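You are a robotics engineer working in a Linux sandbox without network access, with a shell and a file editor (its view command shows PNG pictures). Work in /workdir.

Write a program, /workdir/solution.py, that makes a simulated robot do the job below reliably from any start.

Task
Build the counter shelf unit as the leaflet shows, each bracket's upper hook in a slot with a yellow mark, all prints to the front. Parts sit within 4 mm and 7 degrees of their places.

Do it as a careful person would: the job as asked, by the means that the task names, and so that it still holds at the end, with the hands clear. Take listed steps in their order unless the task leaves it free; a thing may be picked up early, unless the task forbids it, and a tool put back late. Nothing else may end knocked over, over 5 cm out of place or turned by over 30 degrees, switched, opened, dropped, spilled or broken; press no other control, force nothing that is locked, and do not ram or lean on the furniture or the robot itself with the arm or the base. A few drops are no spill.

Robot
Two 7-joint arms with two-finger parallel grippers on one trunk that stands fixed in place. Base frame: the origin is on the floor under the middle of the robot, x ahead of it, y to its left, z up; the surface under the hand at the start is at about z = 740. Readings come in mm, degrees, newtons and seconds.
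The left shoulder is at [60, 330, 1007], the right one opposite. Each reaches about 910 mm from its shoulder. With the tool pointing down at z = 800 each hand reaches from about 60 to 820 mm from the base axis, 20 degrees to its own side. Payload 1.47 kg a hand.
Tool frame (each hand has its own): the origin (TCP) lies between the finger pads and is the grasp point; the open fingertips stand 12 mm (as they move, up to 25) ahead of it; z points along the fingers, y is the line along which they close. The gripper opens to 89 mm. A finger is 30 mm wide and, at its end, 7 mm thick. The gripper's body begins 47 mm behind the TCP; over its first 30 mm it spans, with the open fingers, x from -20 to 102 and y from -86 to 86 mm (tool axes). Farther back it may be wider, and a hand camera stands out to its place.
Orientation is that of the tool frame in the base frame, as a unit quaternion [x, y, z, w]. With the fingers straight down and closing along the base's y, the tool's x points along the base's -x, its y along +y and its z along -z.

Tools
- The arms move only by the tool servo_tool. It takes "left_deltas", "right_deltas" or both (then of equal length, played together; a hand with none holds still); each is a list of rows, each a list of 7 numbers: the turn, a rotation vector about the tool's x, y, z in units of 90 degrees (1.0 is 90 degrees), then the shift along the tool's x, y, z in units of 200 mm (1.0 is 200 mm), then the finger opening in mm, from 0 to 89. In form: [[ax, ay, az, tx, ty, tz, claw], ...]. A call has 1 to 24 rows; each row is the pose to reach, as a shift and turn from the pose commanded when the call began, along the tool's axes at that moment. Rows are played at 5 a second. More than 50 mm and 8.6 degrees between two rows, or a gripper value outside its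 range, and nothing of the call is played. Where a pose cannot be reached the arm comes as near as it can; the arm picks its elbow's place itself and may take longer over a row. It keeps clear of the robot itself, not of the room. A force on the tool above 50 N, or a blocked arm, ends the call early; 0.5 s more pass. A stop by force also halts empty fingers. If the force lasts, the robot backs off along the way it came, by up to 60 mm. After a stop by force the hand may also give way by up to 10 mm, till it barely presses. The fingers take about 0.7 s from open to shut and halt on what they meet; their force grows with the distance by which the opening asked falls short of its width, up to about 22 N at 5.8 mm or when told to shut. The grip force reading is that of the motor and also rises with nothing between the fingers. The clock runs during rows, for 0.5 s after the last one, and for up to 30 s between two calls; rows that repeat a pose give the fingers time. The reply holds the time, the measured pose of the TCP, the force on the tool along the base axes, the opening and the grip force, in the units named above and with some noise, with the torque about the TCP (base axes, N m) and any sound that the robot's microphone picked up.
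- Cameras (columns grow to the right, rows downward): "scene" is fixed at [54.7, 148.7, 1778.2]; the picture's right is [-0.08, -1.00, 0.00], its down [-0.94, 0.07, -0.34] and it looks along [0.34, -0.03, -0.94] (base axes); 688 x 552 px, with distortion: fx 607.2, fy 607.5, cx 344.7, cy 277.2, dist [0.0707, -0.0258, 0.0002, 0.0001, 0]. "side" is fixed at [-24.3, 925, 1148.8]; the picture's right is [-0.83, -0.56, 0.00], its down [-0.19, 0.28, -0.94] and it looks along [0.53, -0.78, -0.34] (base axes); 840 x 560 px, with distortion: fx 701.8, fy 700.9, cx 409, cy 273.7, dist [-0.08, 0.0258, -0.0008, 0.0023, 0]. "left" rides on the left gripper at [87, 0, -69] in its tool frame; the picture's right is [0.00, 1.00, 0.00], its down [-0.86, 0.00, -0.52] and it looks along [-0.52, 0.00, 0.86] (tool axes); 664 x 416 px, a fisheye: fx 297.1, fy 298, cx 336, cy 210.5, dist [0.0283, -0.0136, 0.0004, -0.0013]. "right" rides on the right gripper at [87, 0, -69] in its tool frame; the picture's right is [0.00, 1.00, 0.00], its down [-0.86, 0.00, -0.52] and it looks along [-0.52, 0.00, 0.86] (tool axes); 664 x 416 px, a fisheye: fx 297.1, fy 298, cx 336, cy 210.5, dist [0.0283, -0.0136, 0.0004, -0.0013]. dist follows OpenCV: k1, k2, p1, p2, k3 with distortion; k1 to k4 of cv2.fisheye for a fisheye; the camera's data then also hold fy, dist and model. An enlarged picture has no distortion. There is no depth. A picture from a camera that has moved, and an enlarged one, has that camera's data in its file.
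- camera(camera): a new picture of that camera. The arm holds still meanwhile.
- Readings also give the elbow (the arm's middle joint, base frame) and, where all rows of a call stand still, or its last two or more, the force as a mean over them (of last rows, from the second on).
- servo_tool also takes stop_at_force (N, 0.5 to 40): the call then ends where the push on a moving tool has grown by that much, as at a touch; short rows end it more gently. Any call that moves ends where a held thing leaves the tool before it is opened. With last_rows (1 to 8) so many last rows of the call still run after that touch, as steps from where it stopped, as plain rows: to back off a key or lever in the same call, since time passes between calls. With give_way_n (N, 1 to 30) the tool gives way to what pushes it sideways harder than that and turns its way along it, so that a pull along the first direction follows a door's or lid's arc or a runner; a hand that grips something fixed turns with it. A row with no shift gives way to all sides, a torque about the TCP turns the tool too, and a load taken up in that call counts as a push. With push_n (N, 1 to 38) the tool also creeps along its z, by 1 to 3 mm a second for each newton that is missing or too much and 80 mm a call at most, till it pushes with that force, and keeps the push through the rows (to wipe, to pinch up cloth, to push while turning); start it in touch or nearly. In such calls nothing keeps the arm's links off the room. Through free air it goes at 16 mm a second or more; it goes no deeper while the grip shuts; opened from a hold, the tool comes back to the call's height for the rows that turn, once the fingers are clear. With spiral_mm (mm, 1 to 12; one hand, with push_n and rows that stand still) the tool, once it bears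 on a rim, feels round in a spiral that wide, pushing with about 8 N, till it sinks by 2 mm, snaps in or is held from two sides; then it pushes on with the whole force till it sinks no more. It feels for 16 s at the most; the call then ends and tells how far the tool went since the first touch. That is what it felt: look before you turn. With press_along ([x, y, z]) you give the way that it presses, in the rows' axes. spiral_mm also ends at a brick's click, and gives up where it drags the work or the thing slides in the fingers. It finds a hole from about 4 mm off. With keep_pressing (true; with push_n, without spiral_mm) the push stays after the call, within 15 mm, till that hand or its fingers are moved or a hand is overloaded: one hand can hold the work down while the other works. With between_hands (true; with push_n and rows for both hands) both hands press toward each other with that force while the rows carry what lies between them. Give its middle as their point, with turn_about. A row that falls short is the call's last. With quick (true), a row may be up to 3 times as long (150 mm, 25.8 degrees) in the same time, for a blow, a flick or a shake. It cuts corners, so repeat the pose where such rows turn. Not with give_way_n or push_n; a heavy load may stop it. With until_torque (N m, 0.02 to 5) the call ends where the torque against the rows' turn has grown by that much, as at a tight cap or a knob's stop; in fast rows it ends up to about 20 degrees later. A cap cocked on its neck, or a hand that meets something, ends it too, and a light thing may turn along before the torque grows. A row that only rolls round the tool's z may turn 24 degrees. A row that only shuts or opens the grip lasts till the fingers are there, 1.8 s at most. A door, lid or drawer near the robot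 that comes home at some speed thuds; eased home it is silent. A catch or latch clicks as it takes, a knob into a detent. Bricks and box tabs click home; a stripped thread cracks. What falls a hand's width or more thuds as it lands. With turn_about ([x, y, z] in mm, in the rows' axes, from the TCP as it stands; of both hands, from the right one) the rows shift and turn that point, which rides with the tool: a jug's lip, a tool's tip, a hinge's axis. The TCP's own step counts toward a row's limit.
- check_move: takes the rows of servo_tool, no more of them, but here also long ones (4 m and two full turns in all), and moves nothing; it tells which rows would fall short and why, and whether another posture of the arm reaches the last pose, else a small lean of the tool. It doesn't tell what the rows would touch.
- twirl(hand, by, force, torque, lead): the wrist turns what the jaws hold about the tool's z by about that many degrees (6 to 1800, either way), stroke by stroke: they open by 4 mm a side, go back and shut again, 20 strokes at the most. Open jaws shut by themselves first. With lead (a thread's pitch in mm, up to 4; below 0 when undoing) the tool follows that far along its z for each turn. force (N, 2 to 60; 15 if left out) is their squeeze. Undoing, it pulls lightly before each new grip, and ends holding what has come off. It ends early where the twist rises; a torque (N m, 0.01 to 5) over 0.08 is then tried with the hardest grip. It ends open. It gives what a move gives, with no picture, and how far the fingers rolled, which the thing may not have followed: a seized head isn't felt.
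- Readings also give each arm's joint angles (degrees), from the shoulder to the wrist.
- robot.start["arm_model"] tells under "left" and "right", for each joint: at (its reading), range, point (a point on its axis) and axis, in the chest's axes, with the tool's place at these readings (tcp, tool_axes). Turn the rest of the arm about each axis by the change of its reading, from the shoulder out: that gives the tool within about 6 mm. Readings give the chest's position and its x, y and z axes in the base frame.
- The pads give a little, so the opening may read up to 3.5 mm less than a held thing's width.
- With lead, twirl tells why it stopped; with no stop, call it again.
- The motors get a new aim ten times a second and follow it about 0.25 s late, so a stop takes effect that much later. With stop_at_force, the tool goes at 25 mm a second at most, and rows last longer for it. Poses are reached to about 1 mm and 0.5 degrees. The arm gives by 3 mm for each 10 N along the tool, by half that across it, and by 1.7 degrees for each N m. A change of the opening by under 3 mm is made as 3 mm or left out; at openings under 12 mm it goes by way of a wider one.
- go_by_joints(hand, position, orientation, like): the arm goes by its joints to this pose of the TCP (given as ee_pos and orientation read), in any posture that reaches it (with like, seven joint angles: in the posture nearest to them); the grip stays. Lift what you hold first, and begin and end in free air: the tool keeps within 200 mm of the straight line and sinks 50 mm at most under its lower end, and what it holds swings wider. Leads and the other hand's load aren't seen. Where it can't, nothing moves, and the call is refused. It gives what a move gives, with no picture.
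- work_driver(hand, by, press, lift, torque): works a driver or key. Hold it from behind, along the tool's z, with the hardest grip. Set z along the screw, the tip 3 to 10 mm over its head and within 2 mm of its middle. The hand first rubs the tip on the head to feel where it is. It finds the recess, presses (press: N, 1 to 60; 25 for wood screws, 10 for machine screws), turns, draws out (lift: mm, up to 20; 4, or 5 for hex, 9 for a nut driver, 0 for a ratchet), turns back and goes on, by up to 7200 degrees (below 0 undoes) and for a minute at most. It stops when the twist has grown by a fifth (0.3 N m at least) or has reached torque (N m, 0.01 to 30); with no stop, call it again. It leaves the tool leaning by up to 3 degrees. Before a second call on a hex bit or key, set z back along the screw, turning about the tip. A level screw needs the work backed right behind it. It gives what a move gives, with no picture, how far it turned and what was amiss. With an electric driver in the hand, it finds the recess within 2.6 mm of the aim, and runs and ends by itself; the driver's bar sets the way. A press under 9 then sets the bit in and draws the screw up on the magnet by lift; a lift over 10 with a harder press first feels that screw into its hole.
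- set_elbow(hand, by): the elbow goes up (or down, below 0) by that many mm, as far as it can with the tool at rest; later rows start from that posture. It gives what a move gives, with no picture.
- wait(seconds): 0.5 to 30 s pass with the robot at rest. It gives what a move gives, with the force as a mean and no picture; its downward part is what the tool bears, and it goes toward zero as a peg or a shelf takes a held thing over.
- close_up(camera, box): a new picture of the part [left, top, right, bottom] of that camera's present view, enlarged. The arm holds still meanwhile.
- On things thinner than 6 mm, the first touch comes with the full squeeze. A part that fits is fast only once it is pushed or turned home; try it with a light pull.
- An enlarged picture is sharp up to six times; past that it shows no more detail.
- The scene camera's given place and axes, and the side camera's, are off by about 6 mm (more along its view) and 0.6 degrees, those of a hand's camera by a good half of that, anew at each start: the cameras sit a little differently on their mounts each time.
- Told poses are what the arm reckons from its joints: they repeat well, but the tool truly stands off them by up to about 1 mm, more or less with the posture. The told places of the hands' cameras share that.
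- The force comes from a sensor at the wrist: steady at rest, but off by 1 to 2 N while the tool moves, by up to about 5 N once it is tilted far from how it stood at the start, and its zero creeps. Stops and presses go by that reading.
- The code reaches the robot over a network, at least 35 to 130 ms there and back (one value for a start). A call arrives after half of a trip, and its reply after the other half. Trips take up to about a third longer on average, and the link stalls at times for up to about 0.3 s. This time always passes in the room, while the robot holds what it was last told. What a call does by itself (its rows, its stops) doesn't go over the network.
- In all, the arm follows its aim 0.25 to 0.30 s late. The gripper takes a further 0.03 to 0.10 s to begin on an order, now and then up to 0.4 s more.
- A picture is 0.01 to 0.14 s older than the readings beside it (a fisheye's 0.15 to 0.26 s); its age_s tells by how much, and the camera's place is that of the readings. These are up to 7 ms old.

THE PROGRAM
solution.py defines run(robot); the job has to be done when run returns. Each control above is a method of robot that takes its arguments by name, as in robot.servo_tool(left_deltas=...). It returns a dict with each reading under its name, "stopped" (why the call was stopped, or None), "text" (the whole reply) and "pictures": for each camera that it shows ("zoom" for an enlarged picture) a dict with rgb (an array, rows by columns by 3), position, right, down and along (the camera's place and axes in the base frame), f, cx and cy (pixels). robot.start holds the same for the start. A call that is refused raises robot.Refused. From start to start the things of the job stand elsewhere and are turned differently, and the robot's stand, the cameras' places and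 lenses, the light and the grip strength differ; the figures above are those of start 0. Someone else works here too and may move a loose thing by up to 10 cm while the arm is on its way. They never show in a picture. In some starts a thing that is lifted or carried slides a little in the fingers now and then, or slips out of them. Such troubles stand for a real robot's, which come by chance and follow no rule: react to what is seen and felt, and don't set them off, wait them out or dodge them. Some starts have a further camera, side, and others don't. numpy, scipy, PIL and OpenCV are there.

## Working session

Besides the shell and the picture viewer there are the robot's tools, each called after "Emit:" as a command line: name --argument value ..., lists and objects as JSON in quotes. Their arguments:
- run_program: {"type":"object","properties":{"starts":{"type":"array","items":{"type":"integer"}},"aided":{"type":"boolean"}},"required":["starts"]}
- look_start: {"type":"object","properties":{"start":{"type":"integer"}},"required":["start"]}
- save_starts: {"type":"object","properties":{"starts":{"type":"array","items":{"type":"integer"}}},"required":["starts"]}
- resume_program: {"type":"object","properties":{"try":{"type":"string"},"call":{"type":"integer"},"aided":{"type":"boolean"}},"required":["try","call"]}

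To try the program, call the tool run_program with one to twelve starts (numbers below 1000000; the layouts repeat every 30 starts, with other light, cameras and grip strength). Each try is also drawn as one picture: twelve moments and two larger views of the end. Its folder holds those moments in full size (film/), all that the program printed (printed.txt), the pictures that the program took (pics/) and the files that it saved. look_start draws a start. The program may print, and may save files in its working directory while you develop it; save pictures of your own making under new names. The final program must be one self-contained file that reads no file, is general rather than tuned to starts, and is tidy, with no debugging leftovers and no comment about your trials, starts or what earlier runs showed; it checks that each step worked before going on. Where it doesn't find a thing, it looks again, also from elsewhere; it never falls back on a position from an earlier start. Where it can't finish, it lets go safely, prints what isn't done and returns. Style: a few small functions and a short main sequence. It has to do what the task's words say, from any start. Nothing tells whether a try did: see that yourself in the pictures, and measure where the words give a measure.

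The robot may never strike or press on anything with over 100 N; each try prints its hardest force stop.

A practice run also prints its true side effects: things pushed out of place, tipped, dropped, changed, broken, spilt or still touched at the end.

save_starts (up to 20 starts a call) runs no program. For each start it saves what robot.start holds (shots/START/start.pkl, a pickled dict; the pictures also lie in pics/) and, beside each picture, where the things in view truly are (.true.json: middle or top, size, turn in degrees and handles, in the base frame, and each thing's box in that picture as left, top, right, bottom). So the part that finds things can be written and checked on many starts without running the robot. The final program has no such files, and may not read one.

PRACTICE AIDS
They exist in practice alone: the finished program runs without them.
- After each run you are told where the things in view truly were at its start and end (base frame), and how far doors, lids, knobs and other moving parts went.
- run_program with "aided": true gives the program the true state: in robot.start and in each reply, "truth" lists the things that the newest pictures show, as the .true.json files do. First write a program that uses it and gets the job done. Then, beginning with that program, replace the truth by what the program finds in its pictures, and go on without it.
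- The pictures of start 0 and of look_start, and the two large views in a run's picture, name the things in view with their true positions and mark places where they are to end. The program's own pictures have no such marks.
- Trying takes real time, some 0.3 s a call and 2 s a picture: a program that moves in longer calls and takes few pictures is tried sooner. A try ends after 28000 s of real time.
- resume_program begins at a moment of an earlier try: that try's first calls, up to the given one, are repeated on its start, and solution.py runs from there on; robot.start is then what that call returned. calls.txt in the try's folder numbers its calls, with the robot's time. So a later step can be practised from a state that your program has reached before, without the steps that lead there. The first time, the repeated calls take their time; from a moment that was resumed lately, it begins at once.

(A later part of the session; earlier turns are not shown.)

```bash
cd /workdir && cat src/f_find.py
```

```text
# ---------------------------------------------------------------- finding parts on the table

PARTS = {"shelf": 2, "panel": 2, "fence": 3, "divider": 4, "bracket": 4, "header": 1, "upright": 2}
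RACKS = {"plate rack": 1, "small rack": 1, "holder": 1}
TINTS = {"base": (-1.5, 0, 1), "upright": (-1.5, 0, 0.7), "shelf": (-6, 0, 6.3), "header": (-2, 3, -1), "fence": (-1, 3, -2),
         "panel": (-1, 0, 2), "divider": (-2, 0, 2), "bracket": (1.5, -2.5, 1), **dict.fromkeys(RACKS, (3, 0, -3))}

# How parts rest: length and width of a level section, its heights over the table, the part's pose under its middle
STANCES = {
    "base": [(240, 18, [41], pose())],
    "upright": [(21, 21, [70, 100, 150, 200, 225], pose())],
    "shelf": [(223, 92, [15], pose())],
    "fence": [(190, 3, [33], pose(z=6))],
    "panel": [(187, 3, [100], pose(z=6))],
    "divider": [(66, 3, [41], pose(z=4))],
    "bracket": [(82, 3, [44], pose(46.4, 0, 46))],
    "header": [(240, 4, [70], pose(z=2)), (240, 55, [15], pose(0, 44, 12, rx=90)), (240, 55, [15], pose(0, -44, 12, rx=-90))],
    "plate rack": [(300, 210, [18], pose())], "small rack": [(252, 115, [22], pose())], "holder": [(244, 50, [18], pose())],
}


def likeness(view, kind):
    """For each pixel, how much more of a part's colour it has than the table, up to 1, and how well it is lit."""
    table = view.project(np.mgrid[230:850:15, -450:520:15, TABLE:TABLE + 1].reshape(3, -1).T).astype(int)
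    shown = np.zeros(view.rgb.shape[:2], np.uint8)
    shown[tuple(table.clip(0, np.subtract(shown.shape[::-1], 1)).T[::-1])] = 1
    colours = np.log(view.rgb + 0.1 * np.median(view.rgb) + 2)
    colours -= np.median(colours[shown * uncovered(view, []) > 0], 0)
    light = (0.1 + cv2.blur(np.float32(colours[..., 0] > -0.5), (65, 65))) ** 3
    return np.tanh(colours @ np.float32(TINTS[kind])).clip(-0.1), light


def uncovered(view, things):
    """A mask of the picture without its rim, the fingers and the things."""
    mask, lens = np.zeros(view.rgb.shape[:2], np.uint8), view.picture
    cv2.circle(mask[4:-4, 4:-4], (int(lens["cx"]), int(lens["cy"])), int(1.07 * lens["f"]), 1, -1)
    for place, boxes in [*view.blocks[:-1], *((t.pose, t.shape.boxes) for t in things)]:
        for low, high in boxes:
            spots = view.project(apply(place, skin([(low - 2, high + 2)], 30)))
            cv2.fillConvexPoly(mask, cv2.convexHull(np.int32(spots)), 0)
    return mask


class Atlas:
    """Survey pictures thrown onto level planes, where whatever has that height coincides in all of them."""

    CELL, HALF, MIDDLE = 3.0, 210, (530, 90)

    def __init__(self, views, kind, masked=()):
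        self.layers = []
        for view in views:
            like, light = likeness(view, kind)
            weight = light * uncovered(view, masked)
            self.layers.append((view, np.dstack([like * weight, weight])))

    def plane(self, height):
        """How much each spot at a height over the table looks like the part.  Near views count most."""
        steps = np.arange(-self.HALF, self.HALF) * self.CELL
        x, y = np.meshgrid(steps + self.MIDDLE[0], steps + self.MIDDLE[1])
        points, total = np.dstack([x, y, np.full_like(x, TABLE + height)]), np.float32([0, 0.2])
        for view, layer in self.layers:
            far = np.float32(norm(points - view.camera()[:3, 3], axis=-1, keepdims=True))
            total = total + view.sample(layer, view.project(points)) * (500 / far.clip(380)) ** 4
        return total[..., 0] / total[..., 1]

    def guesses(self, length, width, heights, count):
        """The frames on the table in which a rectangle of the part's colour stands out most, with scores."""
        tint = np.mean([self.plane(height) for height in heights], 0)
        found = []
        for yaw in np.arange(0, 180, max(2, 500 // length)):
            turn = cv2.getRotationMatrix2D((self.HALF, self.HALF), float(yaw), 1)
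            score = standing_out(cv2.warpAffine(tint, turn, tint.shape), round(length / self.CELL), round(width / self.CELL))
            for row, column in np.argwhere((score == cv2.dilate(score, np.ones((7, 7)))) & (score > 0.06)):
                place = pose(*self.MIDDLE, TABLE, rz=yaw)
                place[:3, 3] = apply(place, [(column - self.HALF) * self.CELL, (row - self.HALF) * self.CELL, 0])
                if 205 < place[0, 3] < 900 and -420 < place[1, 3] < 620:
                    found.append((score[row, column], place))
        best = []
        for score, place in sorted(found, key=lambda f: -f[0]):
            if len(best) < count and all(np.any(np.abs(apply(inv(b), place[:3, 3])[:2]) > (length / 2 + 8, width / 2 + 12))
                                         for _, b in best):
                best.append((score, place))
        return best


def standing_out(image, length, width):
    """By how much a rectangle about each pixel exceeds its four borders."""
    third = cv2.blur(image, (length // 3 | 1, width | 1))
    thirds = [np.roll(third, k * (length // 3), 1) for k in (-1, 0, 1)]
    side, end = cv2.blur(image, (length | 1, 3)), cv2.blur(image, (3, width | 1))
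    borders = [np.roll(side, s * (width // 2 + 3), 0) for s in SIDES] + [np.roll(end, s * (length // 2 + 3), 1) for s in SIDES]
    worst = np.max([np.minimum(*pair) for pair in itertools.combinations(borders, 2)] if width > 6 else borders, 0)
    return (np.mean(thirds, 0) + np.min(thirds, 0) - np.mean(borders, 0) - worst) / 2


def hiders(thing, things):
    """What may hide a thing: all the others, but for another guess at the same thing."""
    return [t for t in things if t.kind != thing.kind or norm(t.middle() - thing.middle()) > 12]


def at_rest(thing):
    """Whether a thing stands or lies on the table in one of its usual ways."""
    return any(norm(thing.pose[2, :3] - stance[2, :3]) < 0.13 and abs(thing.pose[2, 3] - TABLE - stance[2, 3]) < 6
               for *_, stance in STANCES.get(thing.kind, ()))


def leeway(thing, shift, turn):
    """How far off a loose thing may be, in its own axes."""
    if not at_rest(thing):
        size = np.diff(thing.shape.bounds, axis=0)[0]
        return np.r_[shift, shift, shift, np.minimum(np.degrees(2 * shift / np.sqrt(size @ size - size ** 2)), 3 * shift)]
    upward = np.abs(thing.pose[2, :3]) > 0.8
    rise, lean = {"header": (5, 3), "panel": (0.7, (2.5, 0.3, 1)), "fence": (0.7, (1.5, 0.3, 1)),
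                  "divider": (0.7, (1.5, 0.4, 1)), "bracket": (0.7, (1.5, 0.7, 1))}.get(thing.kind, (0.7, 0.3))
    return np.r_[np.where(upward, rise, shift), np.where(upward, turn, lean)]


def nearest_views(views, thing, count):
    points = apply(thing.pose, skin([thing.shape.bounds], 40))
    return sorted(views, key=lambda v: -v.sees(points, []).mean() ** 2 / norm(v.camera()[:3, 3] - thing.middle()))[:count]


def overlap(a, b):
    """Whether the middle of either thing lies within the other."""
    return any(gaps(apply(inv(t.pose), [u.middle()]), t.shape.bounds[None])[0] < 8 for t, u in ((a, b), (b, a)))


def rivals(a, b):
    """Whether two things cannot both be there."""
    return overlap(a, b) and (a.kind == b.kind or at_rest(a) and at_rest(b) and (a.kind in RACKS) == (b.kind in RACKS))


def best_apart(found, count, known):
    """Of things with their merits, the best few that are good enough and lie clear of each other and of those known."""
    chosen = []
    for merit, thing in sorted(found, key=lambda f: -f[0]):
        if merit > 0.5 and not any(rivals(thing, other) for other in known + chosen):
            chosen.append(thing)
            thing.merit = merit  #D
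    return chosen[:count]


def find_resting(views, kind, count, known):
    """Things of a kind that rest in the usual way, with their merits; the search goes on until so many are sure."""
    atlas, found = Atlas(views, kind), []
    guesses = [(rank, score, place, stance) for *section, stance in STANCES[kind]
               for rank, (score, place) in enumerate(atlas.guesses(*section, count + 14))]
    for rank, score, place, stance in sorted(guesses, key=lambda g: g[0]):
        if rank > count + 1 and len(best_apart([f for f in found if f[0] > 0.6], count, known)) == count:
            break
        for turn in range(0, 360, {"upright": 45, "base": 180, "shelf": 180, "bracket": 180, "header": 180}.get(kind, 360)):
            guess = Thing(kind, place @ pose(rz=turn) @ stance)
            if not any(rivals(guess, other) for other in known):
                spread = leeway(guess, 7, 12) if kind == "upright" else leeway(guess, 4, 2)
                thing = fit(guess, nearest_views(views, guess, 5), hiders(guess, known), spread)
                found.append((thing.match + 0.5 * score, thing))
    return found


@functools.cache
def stencil(kind):
    """Points on a part's middle plane, from its middle: the first half on the part, the second half just round it."""
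    low, high = SHAPES[kind].bounds
    flat = np.arange(3) != (high - low).argmin()
    points = RANDOM.uniform(low - 10, high + 10, (4000, 3))
    gap = gaps(points[:, flat], SHAPES[kind].boxes[..., flat])
    return (np.vstack([points[(gap < -0.5) & (gap > -18)][:90], points[(gap > 3) & (gap < 10)][:90]]) - (low + high) / 2) * flat


def climb(score, middles, turns):
    """Improve many poses by small random steps, and drop the worst of them as it goes.  Gives them best first."""
    merit, count = score(middles, turns), len(middles)
    for stage in range(150):
        size = RANDOM.choice([0.15, 0.4, 1.0], (len(merit), 1)) * 0.99 ** stage
        moved = middles + RANDOM.normal(size=middles.shape) * 14 * size
        turned = Rotation.from_rotvec(RANDOM.normal(size=middles.shape) * 0.45 * size).as_matrix() @ turns
        tried = score(moved, turned)
        better = tried > merit
        middles[better], turns[better], merit[better] = moved[better], turned[better], tried[better]
        keep = np.argsort(-merit)[:int(count * 0.985 ** stage)]
        middles, turns, merit = middles[keep], turns[keep], merit[keep]
    return zip(merit, middles, turns)


def stray_guesses(atlas, earlier, kind, relief, count):
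    """Poses, resting anyhow on the known things, in which a part's colour is new since the earlier atlas; with scores."""
    step, points = np.array([atlas.CELL, atlas.CELL, 6.0]), stencil(kind)
    corner = np.r_[np.subtract(atlas.MIDDLE, atlas.HALF * atlas.CELL), TABLE]
    volume = np.dstack([np.float16(atlas.plane(h) - earlier.plane(h).clip(0)).T for h in np.arange(48) * step[2]])

    def score(middles, turns):
        spots = points @ turns.transpose(0, 2, 1) + middles[:, None]
        cells = np.int16((spots - corner) / step + 0.5).clip(0, np.subtract(volume.shape, 1))
        on, beside = np.split(np.float32(volume[cells[..., 0], cells[..., 1], cells[..., 2]]), 2, 1)
        body = spots[:, :len(points) // 2]
        hover = relief.headroom(body[:, ::2])[1].min(1) - np.ptp(SHAPES[kind].bounds, axis=0).min() / 2
        unlikely = 0.006 * hover.clip(0) + 0.02 * (TABLE - body[..., 2].min(1)).clip(0) + (middles[:, 0] < 210)
        return on.mean(1) - 0.5 * on.std(1) - 0.6 * beside.mean(1) - unlikely

    spots = RANDOM.uniform((210, -420, TABLE), (900, 620, TABLE + 280), (400000, 3))
    odds = np.float64(volume[tuple(np.int16((spots - corner) / step).T)]).clip(0.02) ** 3
    odds *= np.exp(-np.abs(relief.headroom(spots)[1]) / 40)
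    best = []
    for merit, middle, turn in climb(score, RANDOM.choice(spots, 3000, p=odds / odds.sum()), Rotation.random(3000, RANDOM).as_matrix()):
        guess = Thing(kind, frame(middle, turn.T) @ pose(*-SHAPES[kind].bounds.mean(0)))
        if len(best) < count and all(distance(guess, other) > 18 for _, other in best):
            best.append((merit, guess))
    return best


def distance(a, b):
    """How far apart the bounds of two things lie, whichever way round they are."""
    return norm(a.corners()[:, None] - b.corners(), axis=-1).min(1).max()


def flips(kind):
    """The turns that bring a part nearly onto itself; those of the first half keep its top up."""
    middle = pose(*SHAPES[kind].bounds.mean(0))
    axis = pose(-87.5, 0, -6, ry=10.8) if kind == "bracket" else middle
    return [axis @ pose(rx=over) @ inv(axis) @ middle @ pose(rz=turn) @ inv(middle)
            for over in (0, 180) for turn in range(0, 360, 90 if kind == "upright" else 180)]


def sunk(thing):
    """A penalty for a pose that reaches into the table."""
    return 0.03 * max(0, TABLE - 3 - apply(thing.pose, thing.shape.edges[:, 0])[:, 2].min())


def credit(thing, views, others):
    """How well the views bear out a fitted part, by its edges and by its colour."""
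    points = apply(thing.pose, np.split(stencil(thing.kind), 2)[0] + thing.shape.bounds.mean(0))
    seen = np.array([view.sees(points, others) for view in views])
    colours = np.log(np.vstack([view.sample(view.rgb, view.project(points[None])) for view in views]) + 6)
    tinted = np.tanh(colours @ TINTS[thing.kind] - 0.5).clip(0)
    return thing.match + 0.3 * (tinted[seen].sum() + 1) / (seen.sum() + 2) - sunk(thing)


def locate(thing, views, others, spread):
    """Fit a part where it is expected, or much farther off if the views clearly say so."""
    best = fit(thing, views, others, spread)
    for wider in (5, 10, 10):
        far = fit(thing, views, others, np.multiply(spread, wider))
        best = far if credit(far, views, others) > credit(best, views, others) + 0.06 else best
        if best.match > FOUND + 0.05:
            break
    return best


def puzzle_out(part, views, others, rounds):
    """The pose of a part that lies anyhow, by fits from a guess that is lowered, turned over and jolted at random."""
    middle, places = pose(*part.shape.bounds.mean(0)), [pose(z=-drop) @ part.pose for drop in (0, 12, 24)]
    part = Thing(part.kind, part.pose)
    for jolt in np.minimum(range(rounds), 1):
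        fits = [fit(guess, views, others, leeway(guess, 7, 3)) for guess in (Thing(part.kind, place) for place in places)]
        part = max([part, *fits], key=lambda t: credit(t, views, others))
        places = [part.pose @ flip @ middle @ pose(*jolt * RANDOM.normal(size=6) * leeway(part, 7, 3)) @ inv(middle)
                  for flip in flips(part.kind)]
    return part


def find_strays(views, kind, count, known, outset):
    """Things of a kind that lie anyhow, with their merits.  The outset is the views and things from before the work."""
    def atlas(views, things):
        tint = unit(np.array(TINTS[kind]))
        return Atlas(views, kind, [t for t in things if t.kind == "leaflet" or unit(np.array(TINTS[t.kind])) @ tint > 0.7])

    relief, found = Relief(known, apply(pose(550, 100), rim(450, 800, 0))[:, 0], TABLE, None), []
    for score, guess in stray_guesses(atlas(views, known), atlas(*outset), kind, relief, count + 7):
        thing = puzzle_out(guess, nearest_views(views, guess, 5), known, 2)
        found.append((thing.match + 0.6 * score - 0.13 - sunk(thing), thing))
        print("   stray", kind, "%.2f %.2f" % (score, thing.match), guess.middle().round(), thing.middle().round())  #D
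    return found


def find_leaflet(views, base, known):
    seeds = [pose(base.middle()[0] + x, base.middle()[1] + y, TABLE, rz=-90) for x in (130, 180, 230) for y in (-70, 0, 70)]
    views = sorted(views, key=lambda v: norm(v.camera()[:3, 3] - seeds[4][:3, 3]))[:3]
    return max((fit(Thing("leaflet", seed), views, known, (25, 20, 1, 0.3, 0.3, 3)) for seed in seeds), key=lambda t: t.match)


# The face that carries a print or marks: its points along the part, across it, and half the part's thickness
FACES = {"fence": (np.arange(-92, 92, 0.7), np.arange(18, 28.5, 0.7), 1.5),
         "header": (np.arange(-110, 110, 0.7), np.arange(25, 65, 0.7), 2.0),
         "upright": (np.arange(50, 225, 0.7), np.arange(-8, 8.1, 0.7), 10.0)}


def face_colours(thing, view, others):
    """The log colours of a thing's front in a picture, and which of them show."""
    along, across, half = FACES[thing.kind]
    x, z = np.meshgrid(along, across)[::-1 if thing.kind == "upright" else 1]
    points = apply(thing.pose, np.dstack([x, np.full_like(x, -half), z]))
    seen = view.sees(points.reshape(-1, 3), [thing, *others]).reshape(x.shape)
    facing = unit(thing.middle() - view.camera()[:3, 3]) @ thing.pose[:3, 1]
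    colours = cv2.GaussianBlur(view.sample(view.rgb, view.project(points)), (0, 0), 1.3)
    return np.log(colours + 0.05 * np.median(view.rgb) + 2), seen & (facing > 0.2)


def printed(thing, views, others):
    """Above zero if the pictures show a print or marks where the thing should have them, below if they show none."""
    strengths = []
    for view in views if thing.kind in FACES else ():
        colours, seen = face_colours(thing, view, others)
        if seen.mean() > 0.4:
            strengths.append(np.percentile(norm(colours - cv2.blur(colours, (35, 1)), axis=-1)[seen], 90))
    return 1.5 * np.clip(np.mean(strengths) - 0.26, -0.2, 0.2) if strengths else 0.0


def yellowness(post, views, others):
    """How yellow the front of an upright shows round each slot."""
    marks = [post.marks]
    for colours, seen in (face_colours(post, view, others) for view in views):
        yellow = colours @ [0.5, 0.5, -1]
        yellow = (yellow - np.median(yellow)) * seen
        marks.append([np.percentile(yellow[:, np.abs(FACES["upright"][0] - z) < 9], 85) for z in SLOTS])
    return np.max(marks, 0)
```

```bash
cd /workdir && cat src/g_bench.py
```

```text
# ---------------------------------------------------------------- the bench

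SURVEY = [(380, -300, 0), (610, -280, 0), (600, -30, 0), (380, -50, 0), (170, -170, 60),
          (380, 460, 0), (610, 430, 0), (610, 170, 0), (380, 200, 0), (170, 130, -60)]
NEAR_EDGE = np.array([(0, -400, 0), (0, 400, 0)])
GAZES = np.array([pose(rz=side) @ pose(rx=roll) @ tool_pose((0, 0, 0), 0, lean)
                  for side in range(0, 360, 20) for lean in range(-40, 71, 10) for roll in (-30, -15, 0, 15, 30)])


class Bench:
    """The hands, and what is known of the things before them."""

    def __init__(self, robot):
        self.hands = [Hand(robot, "left"), Hand(robot, "right")]
        self.hands[0].mate, self.hands[1].mate = self.hands[::-1]
        self.loose, self.built, self.fixed = [], [], []
        self.area, self.floor, self.outset = NEAR_EDGE, TABLE + POST_TOP, None

    def things(self):
        return self.loose + self.built + self.fixed

    def holder(self):
        return next((hand for hand in self.hands if hand.load), None)

    def missing(self, counts):
        """How many things of each kind are not accounted for."""
        there = [t.kind for t in self.things() + [hand.load for hand in self.hands if hand.load]]
        return {kind: count - there.count(kind) for kind, count in counts.items() if count > there.count(kind)}

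    def relief(self, hand=None, without=None):
        """What a hand has to keep clear of; that takes in the other hand while it holds something."""
        afloat = apply(hand.mate.pose, hand.mate.points()) if hand and hand.mate.load else None
        return Relief([t for t in self.things() if t is not without], self.area, self.floor, afloat)

    def travel(self, hand, goal):
        """Bring a hand through free air to a pose, or as near as it gets."""
        for _ in range(2):
            arrived = hand.play(route(hand, goal, self.relief(hand)))
            if hand.stopped:
                raise Trouble("the hand was stopped on its way")
            hand.raise_elbow()
            if arrived:
                break
            print("   short", hand.name, vector(inv(goal) @ hand.pose).round(), hand.joints)  #D

    def withdraw(self, hand, way, least=0):
        """Draw a hand back in a straight line until it is clear."""
        poses = [pose(*way * (least + more)) @ hand.pose for more in range(0, 200, 10)]
        merit = crowding(hand, poses, hand.points(), self.relief(hand)).clip(1) + 5 * (strain(hand, poses) > 1)
        hand.move(poses[merit.argmin()], 5, stop_at_force=12)

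    def park(self, hand):
        if norm(vector(inv(hand.home) @ hand.pose)) > 10:
            self.travel(hand, hand.home)
            self.unwind(hand)

    def unwind(self, hand):
        """Get an arm that has wound itself up back into its usual posture, by stages if need be."""
        for attempt in range(60):
            off = np.subtract(hand.POSTURE, hand.joints)
            if np.abs(off).max() < (10 if attempt else 75):
                break
            joints = hand.joints + off * (RANDOM.choice([0, 0.3, 0.6, 1], 7) if attempt % 3 else 1)
            path = np.array([hand.reckon(stage) for stage in np.linspace(hand.joints, joints, 20)])
            aloft = gaps(path[2:, :3, 3], box((150, 650), 800, (1060, 1550))[None]).max() < 0
            if aloft and not crowding(hand, path[2:], hand.points(), self.relief(hand)).any():
                print("  unwind", hand.name, hand.joints, joints.round())  #D
                hand.swing(joints)

    def retreat(self):
        """Draw both hands back from whatever they are at and park them, an empty one first."""
        hands = sorted(self.hands, key=lambda hand: (bool(hand.load), -hand.pose[2, 3]))
        for hand in hands:
            self.withdraw(hand, -hand.pose[:3, 2] if hand.mate.load else UP)
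        for hand in hands:
            self.park(hand)

    def go(self, hand, goal):
        """Travel, with the other hand out of the way."""
        self.park(hand.mate)
        self.travel(hand, goal)

    def overview(self, shift=0.0):
        """Pictures of the table from above, each taken by the free hand that gets there more easily."""
        views = []
        for x, y, side in SURVEY:
            goal = tool_pose((x - abs(shift) / 2, y + shift, 1160), side, 25)
            hand = min(self.hands, key=lambda h: (bool(h.load), -h.side * y))
            if hand.side * y > 0 or strain(hand, goal)[0] < 0.9:
                hand.claw = 89.0
                self.go(hand, goal)
                views.append(hand.look())
        return views

    def gaze(self, hand, target, azimuth, slope, side=None, mate_path=None):
        """An easy pose whose camera sees a point from about the given direction, or None."""
        relief, points = self.relief(), hand.points()
        for steeper, far in sorted(itertools.product((0, 10, 20, 30), (280, 340, 410, 480)), key=lambda c: 8 * c[0] + c[1]):
            back = (pose(rz=azimuth) @ pose(ry=-min(slope + steeper, 88)))[:3, 0]
            sight = -back @ GAZES[:, :3, :3] @ CAMERA[:3, :3]
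            framed = (np.abs(sight[:, 0]) < 0.45) & (sight[:, 1] > -0.4) & (sight[:, 1] < 0.03) & (sight[:, 2] > 0)
            poses, sight = GAZES[framed], sight[framed]
            poses[:, :3, 3] = target + far * back - poses[:, :3, :3] @ CAMERA[:3, 3]
            turn, effort = poses[:, :3, 0] @ (hand.pose if side is None else pose(rz=side))[:3, 0], strain(hand, poses)
            cost = 2 * effort + (3 if side is not None else 0.5) * (1 - turn) + poses[:, 2, 2] - 6 * sight[:, 2]
            good = (effort < 0.8) & (np.abs(hand.posture(poses)[4]) < 160)
            good &= arm_gap(hand, poses, hand.mate.home if mate_path is None else mate_path) > 240
            best = poses[good][np.argsort(cost[good])[:25]]
            best = best[crowding(hand, best, points, relief) == 0] if len(best) else best
            if len(best):
                return best[0]
        return None

    def close_ups(self, thing):
        """Close-ups of a thing by the nearer free hand: from its two sides, and a third if it does not rest as usual."""
        hand = min(self.hands, key=lambda h: (bool(h.load), norm(thing.middle() - h.shoulder) - 60 * h.side))
        count, margin, views = (2, 0, []) if at_rest(thing) else (3, 15, [])
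        for turn in (20, 200, -70, 110, -30, 150):
            goal = self.gaze(hand, thing.middle(), heading(thing.pose[:3, 1]) + turn, 50) if len(views) < count else None
            if goal is not None:
                self.go(hand, goal)
                views.append(hand.look(thing.corners(margin)))
        if not views:
            raise Lost(f"the {thing.kind} cannot be looked at")
        return views

    def peer(self, hand, thing, focus):
        """Close-ups of a thing near some points, from either side of where the hand is, without turning it."""
        start, relief, points = hand.pose, self.relief(hand), hand.points()
        along = unit(np.cross(UP - 0.3 * start[:3, 2], start[:3, 1]))
        axes = np.transpose([along, start[:3, 1], np.cross(start[:3, 1], along)])
        edges = apply(thing.pose, thing.shape.edges.mean(1))
        edges = edges[np.all((edges > focus.min(0) - 1) & (edges < focus.max(0) + 1), 1)][::3]

        def merit(tool):
            view = hand.view(tool)
            seen = view.sees(edges, [thing, *hiders(thing, self.things())]).mean()
            return seen / norm(view.camera()[:3, 3] - focus.mean(0)) / (1 + norm(tool[:3, 3] - start[:3, 3]) / 300)

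        views = []
        for side in SIDES:
            shifts = itertools.product((-130, -65, 0, 65), (45 * side, 80 * side), (0, 40, 90))
            poses = np.array([pose(*axes @ shift) @ start for shift in shifts])
            poses = poses[(strain(hand, poses) < 1) & (crowding(hand, poses, points, relief) <= 1)]
            self.travel(hand, max(poses, key=merit, default=start))
            views.append(hand.look(focus))
        self.travel(hand, start)
        return views

    def post_watcher(self, hand, path):
        """Bring the other hand to where it sees, from the side of one finger, what a hand holds along a path."""
        watcher, loads = hand.mate, [Thing(hand.load.kind, tool @ hand.load.pose) for tool in path]
        target = np.mean([load.middle() for load in loads], 0)

        def merit(tool):
            view = watcher.view(tool)
            seen = [view.sees(apply(load.pose, load.shape.edges[::5, 0]), [load, *self.things()]).mean() for load in loads]
            ray = view.camera()[:3, 3] - target
            return np.mean(seen) * (0.3 + abs(unit(ray) @ hand.pose[:3, 1])) / np.sqrt(norm(ray))

        azimuths = heading(hand.pose[:3, 1]) + np.array([-65, -45, -22, 0, 22, 45, 65]) + RANDOM.uniform(-8, 8)
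        poses = [self.gaze(watcher, target, azimuth, 30, mate_path=path) for azimuth in (*azimuths, *azimuths + 180)]
        poses = [tool for tool in poses if tool is not None]
        if poses:
            self.travel(watcher, max(poses, key=merit))


def find_base(views):
    """The base, or None.  It is judged by each picture alone, since the cameras' seats may not be known yet."""
    def merit(base):
        return np.mean([fit(base, [view], [], leeway(base, 4, 2)).match for view in nearest_views(views, base, 5)])

    best = sorted(find_resting(views, "base", 1, []), key=lambda found: -found[0])[:5]
    score, base = max(((merit(base), base) for _, base in best), key=lambda found: found[0], default=(0, None))
    return base if score > FOUND else None


def follow_base(bench, views):
    """If the base has been moved, so has whatever is built on it."""
    base = bench.built[0]
    found = fit(base, nearest_views(views, base, 5), bench.built[1:], leeway(base, 4, 2))
    if found.match < FOUND and (guess := find_base(views)) and distance(guess, base) < 180:
        move = guess.pose @ inv(base.pose)
        riders = [Thing(t.kind, move @ t.pose) for t in bench.built[1:]]
        found = fit(guess, nearest_views(views, guess, 5), riders, leeway(guess, 2, 1))
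    if found.match > FOUND and distance(found, base) > 4:
        move = found.pose @ inv(base.pose)
        for thing in bench.built:
            thing.pose = move @ thing.pose


def count_parts(bench, views, seat):
    """Keep the loose things that the views still show and look for the rest; once work is on at a seat, anywhere."""
    follow_base(bench, views)
    for thing in list(bench.loose):
        found = fit(thing, nearest_views(views, thing, 5), hiders(thing, bench.things()), leeway(thing, 2, 1))
        if not thing.match or found.match < 0.38 or distance(found, thing) > 6:
            bench.loose.remove(thing)
            print("   gone", thing.kind, found.match, distance(found, thing))  #D
    for kind, count in bench.missing({**RACKS, **PARTS}).items():
        found = find_resting(views, kind, count, bench.things())
        if seat and kind in PARTS:
            found += find_strays(views, kind, count, bench.things(), bench.outset)
        if seat and kind == seat.kind:
            part = seat.seen(nearest_views(views, seat.filled(), 5), bench.things())
            found += [(part.match + 0.1, part)]
        bench.loose += best_apart(found, count, bench.loose + bench.built)
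    bench.area = np.vstack([bench.area, *(t.corners() for t in bench.built + bench.loose if t.kind not in RACKS)])
    bench.floor = TABLE + POST_TOP * ("upright" in bench.missing(PARTS))
    print([(t.kind[:3], round(t.match, 2), *t.middle().round().astype(int).tolist()) for t in bench.things()], bench.missing(PARTS))  #D


def look_round(bench, views, seat=None):
    """Count the parts, with more pictures from other places as long as any are missing."""
    for shift in np.array([0, 70, -70]) + (RANDOM.uniform(-25, 25) if seat else 0):
        if shift or not views:
            views += bench.overview(shift)
        count_parts(bench, views, seat)
        if not bench.missing(PARTS):
            break


def seat_camera(bench, hand, views):
    """Learn how a camera sits on its hand by looking at the base from all round."""
    base = Thing("base", bench.built[0].pose)
    views = [view for view in views if view.hand is hand and view.sees(base.corners(), []).all()]
    away = heading(base.middle() - hand.shoulder)
    for spin, azimuth in ((-130, -150), (-45, -100), (45, 100), (130, 150)):
        goal = bench.gaze(hand, base.middle(), away + azimuth, 65, away + spin)
        if goal is not None:
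            bench.go(hand, goal)
            views.append(hand.look(base.corners()))
    calibrate(hand, base, views, bench.loose)
    bench.built[0].pose = base.pose


def take_stock(bench):
    """Find the base, the leaflet and every part: roughly at first, and anew once the cameras' seats are known."""
    for hand in bench.hands:
        hand.shift((0, 0, 1130 - hand.pose[2, 3]))
    views = []
    for shift in (0, 70, -70):
        views += bench.overview(shift)
        if base := find_base(views):
            break
    else:
        raise Trouble("the base is not to be seen")
    bench.built = [base]
    count_parts(bench, views, None)
    bench.fixed = [find_leaflet(views, base, bench.things())]
    for hand in bench.hands:
        seat_camera(bench, hand, views)
    bench.loose, bench.area = [], NEAR_EDGE
    look_round(bench, views)
    bench.fixed = [find_leaflet(views, base, bench.built + bench.loose)]
    bench.outset = views[:len(SURVEY)], [Thing(t.kind, t.pose) for t in bench.things()]
```

```bash
cd /workdir && cat src/h_grasp.py
```

```text
# ---------------------------------------------------------------- grasps and seats

class Grasp:
    """Fingers that straddle a part from a point on its border, their lowest corner that deep.

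    They may come at it rolled about their width; the part then swings into line as they shut."""

    def __init__(self, border, depth, side, lean, width, play, cost=0.0, roll=0):
        tip = border @ tool_pose((0, 0, 15 * abs(np.sin(np.radians(lean))) - depth), side, lean)
        self.pose, self.depth, self.width = tip @ pose(z=-fingertip(width)), depth, width
        self.aim = tip @ pose(z=-depth / 2, rx=roll) @ pose(z=depth / 2 - fingertip(width))
        self.wedge = depth * abs(np.sin(np.radians(roll)))
        self.claw, self.cost = min(round(width + play + self.wedge), 89), cost + abs(lean) / 25 + abs(roll) / 15


@functools.cache
def grasps_from_above(kind):
    """The grasps with which a part is best set into its place."""
    top = SHAPES[kind].bounds[1, 2]
    if kind == "upright":
        return [Grasp(pose(z=top), 48, side, lean, 34 if side % 180 else 20, 26, 0.5 * bool(side % 180))
                for side in (0, 90, 180, 270) for lean in range(-30, 61, 10)]
    if kind == "shelf":
        return [Grasp(pose(0, y, 30), 14, side, lean, 80, 9, -y / 20)
                for y in (0, -8, -15) for side in (90, 270) for lean in range(-20, 21, 5)]
    depths, middle, shifts, steepest = {
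        "fence": ([13], 0, (0, 20, 45), 20), "divider": ([19], 0, (0, 10), 40), "bracket": ([20], -48, (0, 12), 40),
        "panel": ([38, 29, 20, 14], 0, (0, 20, 40, 55), 35), "header": ([38], 0, (0, 20, 40, 60), 40)}[kind]
    return [Grasp(pose(middle + x, 0, top), depth, side, lean, 4 if kind == "header" else 3, 13 if depths[0] < 25 else 20,
                  abs(x) / 25 + (depths[0] - depth) / 6)
            for depth in depths for x in {*shifts, *np.negative(shifts)} for side in (0, 180)
            for lean in range(-steepest, steepest + 1, 5)]


@functools.cache
def grasps_anyhow(kind):
    """Further grasps for a part that lies down: across its width, and round any stretch of its border."""
    if kind == "shelf":
        return []
    if kind == "upright":
        return [Grasp(pose(z=z, rz=face) @ pose(y=-10, rx=90), 19, side, lean, 20 if face % 180 else 34, 20, abs(z - 116) / 60, roll)
                for z in (70, 116, 160) for face in range(0, 360, 90) for side in (90, 270)
                for lean in (-30, 0, 30) for roll in (-25, 0, 25)]
    (x0, y0, z0), (x1, y1, z1) = SHAPES[kind].boxes[0] if kind == "header" else SHAPES[kind].bounds
    middle, half, thick = pose((x0 + x1) / 2, 0, (z0 + z1) / 2), np.array([x1 - x0, z1 - z0]) / 2, y1 - y0
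    grasps = []
    for edge in range(4):
        length, reach = half if edge % 2 == 0 else half[::-1]
        axes = middle @ pose(ry=90 * edge)
        outline = apply(inv(axes), SHAPES[kind].edges[:, 0])
        for x in np.linspace(12 - length, length - 12, int(length / 8) + 1) if reach < 36 else ():
            across = outline[np.abs(outline[:, 0] - x) < 15, 2]
            centre, width = axes @ pose(x, 0, (across.min() + across.max()) / 2), round(np.ptp(across), 1)
            grasps += [Grasp(centre @ pose(rz=face) @ pose(y=y0, rx=90), thick + deeper, 0, 0, width, 12,
                             abs(x) / 60 - deeper / 10 + abs(2 * reach - width) / 8) for face in (0, 180) for deeper in (0, 6)]
        for x, depth, side, lean, roll in itertools.product(np.linspace(-length, length, int(length / 15) + 2), (14, 26), (0, 180),
                                                           (-45, -20, 0, 20, 45), (-45, -25, 0, 25, 45)):
            grasps.append(Grasp(axes @ pose(x, 0, reach), depth, side, lean, thick, 14, abs(x) / 90 + (26 - depth) / 12, roll))
    body = skin(SHAPES[kind].boxes, 5)
    return [grasp for grasp in grasps if purchase(kind, inv(grasp.pose)) > 200
            and gaps(apply(inv(grasp.aim), body), finger_boxes(grasp.claw)).min() > 3]


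@functools.cache
def face_points(kind):
    return skin(SHAPES[kind].boxes, 3)


def purchase(kind, load):
    """About how many square mm of a part, given in the tool's frame, lie between the pads."""
    x, _, z = apply(load, face_points(kind)).T
    return 4 * np.sum((np.abs(x) < 15) & (np.abs(z - 7) < 18.5))


def symmetries(kind):
    """The ways round in which a part is just the same."""
    return flips(kind) if kind in ("panel", "divider") else [np.eye(4)]


class Seat:
    """A part's place: a pose over one carrier or between two.

    The way in lists x, y, z and cant from that pose: where the hand waits, the mouth, any corners, and the end.
    It ends a little below home, to be felt, or above it if the part is to slide down the rest by itself."""

    SPREADS = {"base": (1.5, 1.5, 0.8, 0.1, 0.1, 0.4), "upright": (1.2, 1.2, 0.8, 0.5, 0.5, 1.2), "shelf": (2, 2, 2, 1.5, 0.6, 0.7),
               "panel": (1.5, 1.5, 3, 0.6, 0.6, 0.5), "header": (2, 2, 3, 1.5, 1, 0.6), "bracket": (1.5, 1.5, 3, 2, 2, 3),
               "fence": (2, 1.5, 3, 2, 1, 0.6), "divider": (2, 1.5, 3, 2, 2, 1.5)}

    def __init__(self, name, carriers, offset, way, height=0.0):
        self.name, self.kind, self.carriers, self.offset, self.height = name, name.split()[-1], carriers, offset, height
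        self.way, self.part = np.array(way, float), None
        self.end = np.array([0, 0, max(way[-1][2], 0), 0])

    def pose(self):
        points = [apply(t.pose, (0, 0, self.height)) for t in self.carriers]
        along = points[1] - points[0] if len(points) > 1 else self.carriers[0].pose[:3, 0]
        return pose(*np.mean(points, 0), rz=heading(along)) @ self.offset

    def filled(self):
        return Thing(self.kind, self.pose())

    def seen(self, views, things):
        """The part in the seat as the views show it, with no match at all if it is not home."""
        found = fit(self.filled(), views, hiders(self.filled(), things), self.SPREADS[self.kind])
        note(self.filled(), found, views, "seated")  #D
        found.match *= bool(np.all(np.abs(vector(inv(self.pose()) @ found.pose)) < (6, 4, 4, 6, 4, 4)))
        return found

    def tool(self, load, stop):
        """The tool's pose that brings a load, given in the tool's frame, to a stop on the way."""
        return self.pose() @ pose(*stop[:3], ry=stop[3]) @ inv(load)

    def reached(self, hand):
        """The shift from the seat at which the hand holds its load."""
        return apply(inv(self.pose()), hand.held()[0].pose[:3, 3])

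    def nudge(self, hand, by, step, force):
        """Shift the load along the seat's axes; False if it meets something."""
        return hand.shift(self.pose()[:3, :3] @ by, step, stop_at_force=force)

    def focus(self, carrier):
        """The corners of the space in which the part meets a carrier."""
        if carrier.kind == "upright":
            return apply(carrier.pose, list(itertools.product((-25, 25), (-25, 25), (self.height - 50, self.height + 15))))
        return self.filled().corners(25)


# ---------------------------------------------------------------- choosing hands and grasps

def burden(hand, poses, claw, relief):
    """The cost of holding the hand at these poses: high if it only just can, infinite if it cannot."""
    if (effort := strain(hand, poses).max()) > 1.08 or (tight := crowding(hand, poses, bare_hand(claw), relief).max()) == 4:
        return np.inf
    spin, broken = np.abs(hand.posture(poses)[4]).max(), crowding(hand, poses, bare_hand(claw, 45), relief).max()
    shun = sum(5 * np.exp(-norm(vector(inv(bad) @ poses[0]) / [90, 90, 90, 20, 20, 20]) ** 2) for bad in hand.shunned)
    return 3 * effort ** 3 + (0, 0.2, 1.5, 9, 9)[broken] + max(0, spin - 150) / 30 + shun + 20 * (effort > 1 or tight == 3)


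def taking_cost(hand, part, grasp, relief):
    tool = part.pose @ grasp.aim
    if tool[2, 2] > -0.1:
        return np.inf
    return grasp.cost + burden(hand, [tool, tool @ pose(z=-30), tool @ pose(z=-70), pose(z=70) @ tool], grasp.claw, relief)


def setting_cost(hand, seat, load, claw, relief):
    """The cost of setting a load, given in the tool's frame, and that load named the better way round for it."""
    def cost(named):
        poses = [seat.tool(named, stop) for stop in (seat.end, *seat.way[:-1], (0, 0, 45, 0))]
        return burden(hand, poses, claw, relief) if poses[0][2, 2] < 0.1 else np.inf

    return min(((cost(load @ turn), load @ turn) for turn in symmetries(seat.kind)), key=lambda option: option[0])


def settings(bench, seat):
    """For each hand, the grasps from above with which it can set a part, cheapest first."""
    relief = bench.relief()
    costs = {hand: [(setting_cost(hand, seat, inv(grasp.pose), grasp.claw, relief)[0], grasp) for grasp in grasps_from_above(seat.kind)]
             for hand in bench.hands}
    return {hand: sorted((c for c in options if c[0] < np.inf), key=lambda c: c[0] + c[1].cost) for hand, options in costs.items()}


def takeovers(kind, load, claw, options):
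    """Of grasps with their costs, those that leave room for a hand that holds the load; with the load named to suit."""
    giver = np.vstack([BODY, finger_boxes(claw)])
    for (cost, grasp), turn in itertools.product(options, symmetries(kind)):
        tool = load @ turn @ grasp.pose
        if tool[2, 2] < 0.53 and norm(tool[:3, 3]) > 30:
            passes = (pose(z=ahead) @ tool @ pose(z=-back) for ahead, back in ((0, 0), (0, 25), (0, 55), (25, 0), (55, 0)))
            if all(gaps(apply(place, bare_hand(grasp.claw, -1)), giver).min() > 5 for place in passes):
                yield cost + grasp.cost, grasp, load @ turn


def meeting(giver, tool, claw, relief):
    """An easy pose for the giver, at which the other hand can come to a pose in the giver's frame; None if there is none."""
    poses = np.tile(np.eye(4), (4000, 1, 1))
    poses[:, :3, :3], poses[:, :3, 3] = Rotation.random(4000, RANDOM).as_matrix(), RANDOM.uniform((330, -90, 1000), (540, 90, 1200), (4000, 3))
    arms = (giver, poses), (giver.mate, poses @ tool), (giver.mate, poses @ tool @ pose(z=-130))
    costs = sum(strain(hand, path) + (np.abs(hand.posture(path)[4]) / 150) ** 4 + 0.5 * path[:, 2, 2] for hand, path in arms)
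    heels = [(path @ pose(z=-247))[:, 1, 3] for _, path in arms]
    for k in np.argsort(costs + 9 * (giver.side * (heels[0] - heels[1]) < 200))[:60]:
        if all(strain(hand, path[k])[0] < 0.8 and not crowding(hand, path[k], points, relief)[0]
               for (hand, path), points in zip(arms, (giver.points(), *[np.vstack([bare_hand(claw), 2 * LIMB])] * 2))):
            return poses[k]
    return None


def onward_cost(hand, seat, grasp, relief, options):
    """The cost of getting a part from a grasp into its seat: directly, or by way of the other hand."""
    load = inv(grasp.pose)
    twice = 8 if grasps_anyhow(seat.kind) else np.inf
    handed = next(takeovers(seat.kind, load, grasp.claw, options[hand.mate][:150]), (twice,))[0] + 4
    return min(handed, setting_cost(hand, seat, load, grasp.claw, relief)[0] + 2)


def choose(bench, seat):
    """The part, hand and grasp that get a seat filled most easily.  A part that has fallen goes first."""
    options, plans, whole = settings(bench, seat), [], bench.relief()
    if not any(options.values()):
        raise Trouble(f"the place of the {seat.name} is out of reach")
    for part in sorted((t for t in bench.loose if t.kind == seat.kind), key=at_rest):
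        relief, extra = bench.relief(without=part), 30 * at_rest(part)
        plans += [(extra + cost + taking_cost(hand, part, grasp, relief), part, hand, grasp)
                  for hand in bench.hands for cost, grasp in options[hand]]
        if min((plan[0] for plan in plans), default=np.inf) > extra + 12:
            takes = [(taking_cost(hand, part, grasp, relief), hand, grasp)
                     for hand in bench.hands for grasp in grasps_from_above(seat.kind) + grasps_anyhow(seat.kind)]
            plans += [(extra + cost + onward_cost(hand, seat, grasp, whole, options), part, hand, grasp)
                      for cost, hand, grasp in sorted(takes, key=lambda take: take[0])[:25] if cost < np.inf]
    cost, *plan = min(plans, key=lambda plan: plan[0], default=(np.inf,))
    if cost == np.inf:
        raise Lost(f"no {seat.kind} is within reach")
    print(" plan", plan[1].name, round(cost, 1), vector(plan[2].pose), plan[2].claw, plan[2].wedge)  #D
    return plan


def choose_takeover(bench, giver, seat):
    """A grasp for the other hand to set the part with or to give it back with, the load named to suit, and the meeting; or None."""
    options, relief = settings(bench, seat), bench.relief()

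    def with_return():
        for grasp in sorted((g for g in grasps_anyhow(seat.kind) + grasps_from_above(seat.kind) if not g.wedge), key=lambda g: g.cost):
            for _, _, load in takeovers(seat.kind, giver.load.pose, giver.grasp.claw, [(0, grasp)]):
                if onward_cost(giver.mate, seat, grasp, relief, options) < 12:
                    yield 0, grasp, load

    for _, grasp, load in itertools.chain(takeovers(seat.kind, giver.load.pose, giver.grasp.claw, options[giver.mate]), with_return()):
        place = meeting(giver, load @ grasp.pose, grasp.claw, relief)
        if place is not None:
            return grasp, load, place
    return None
```

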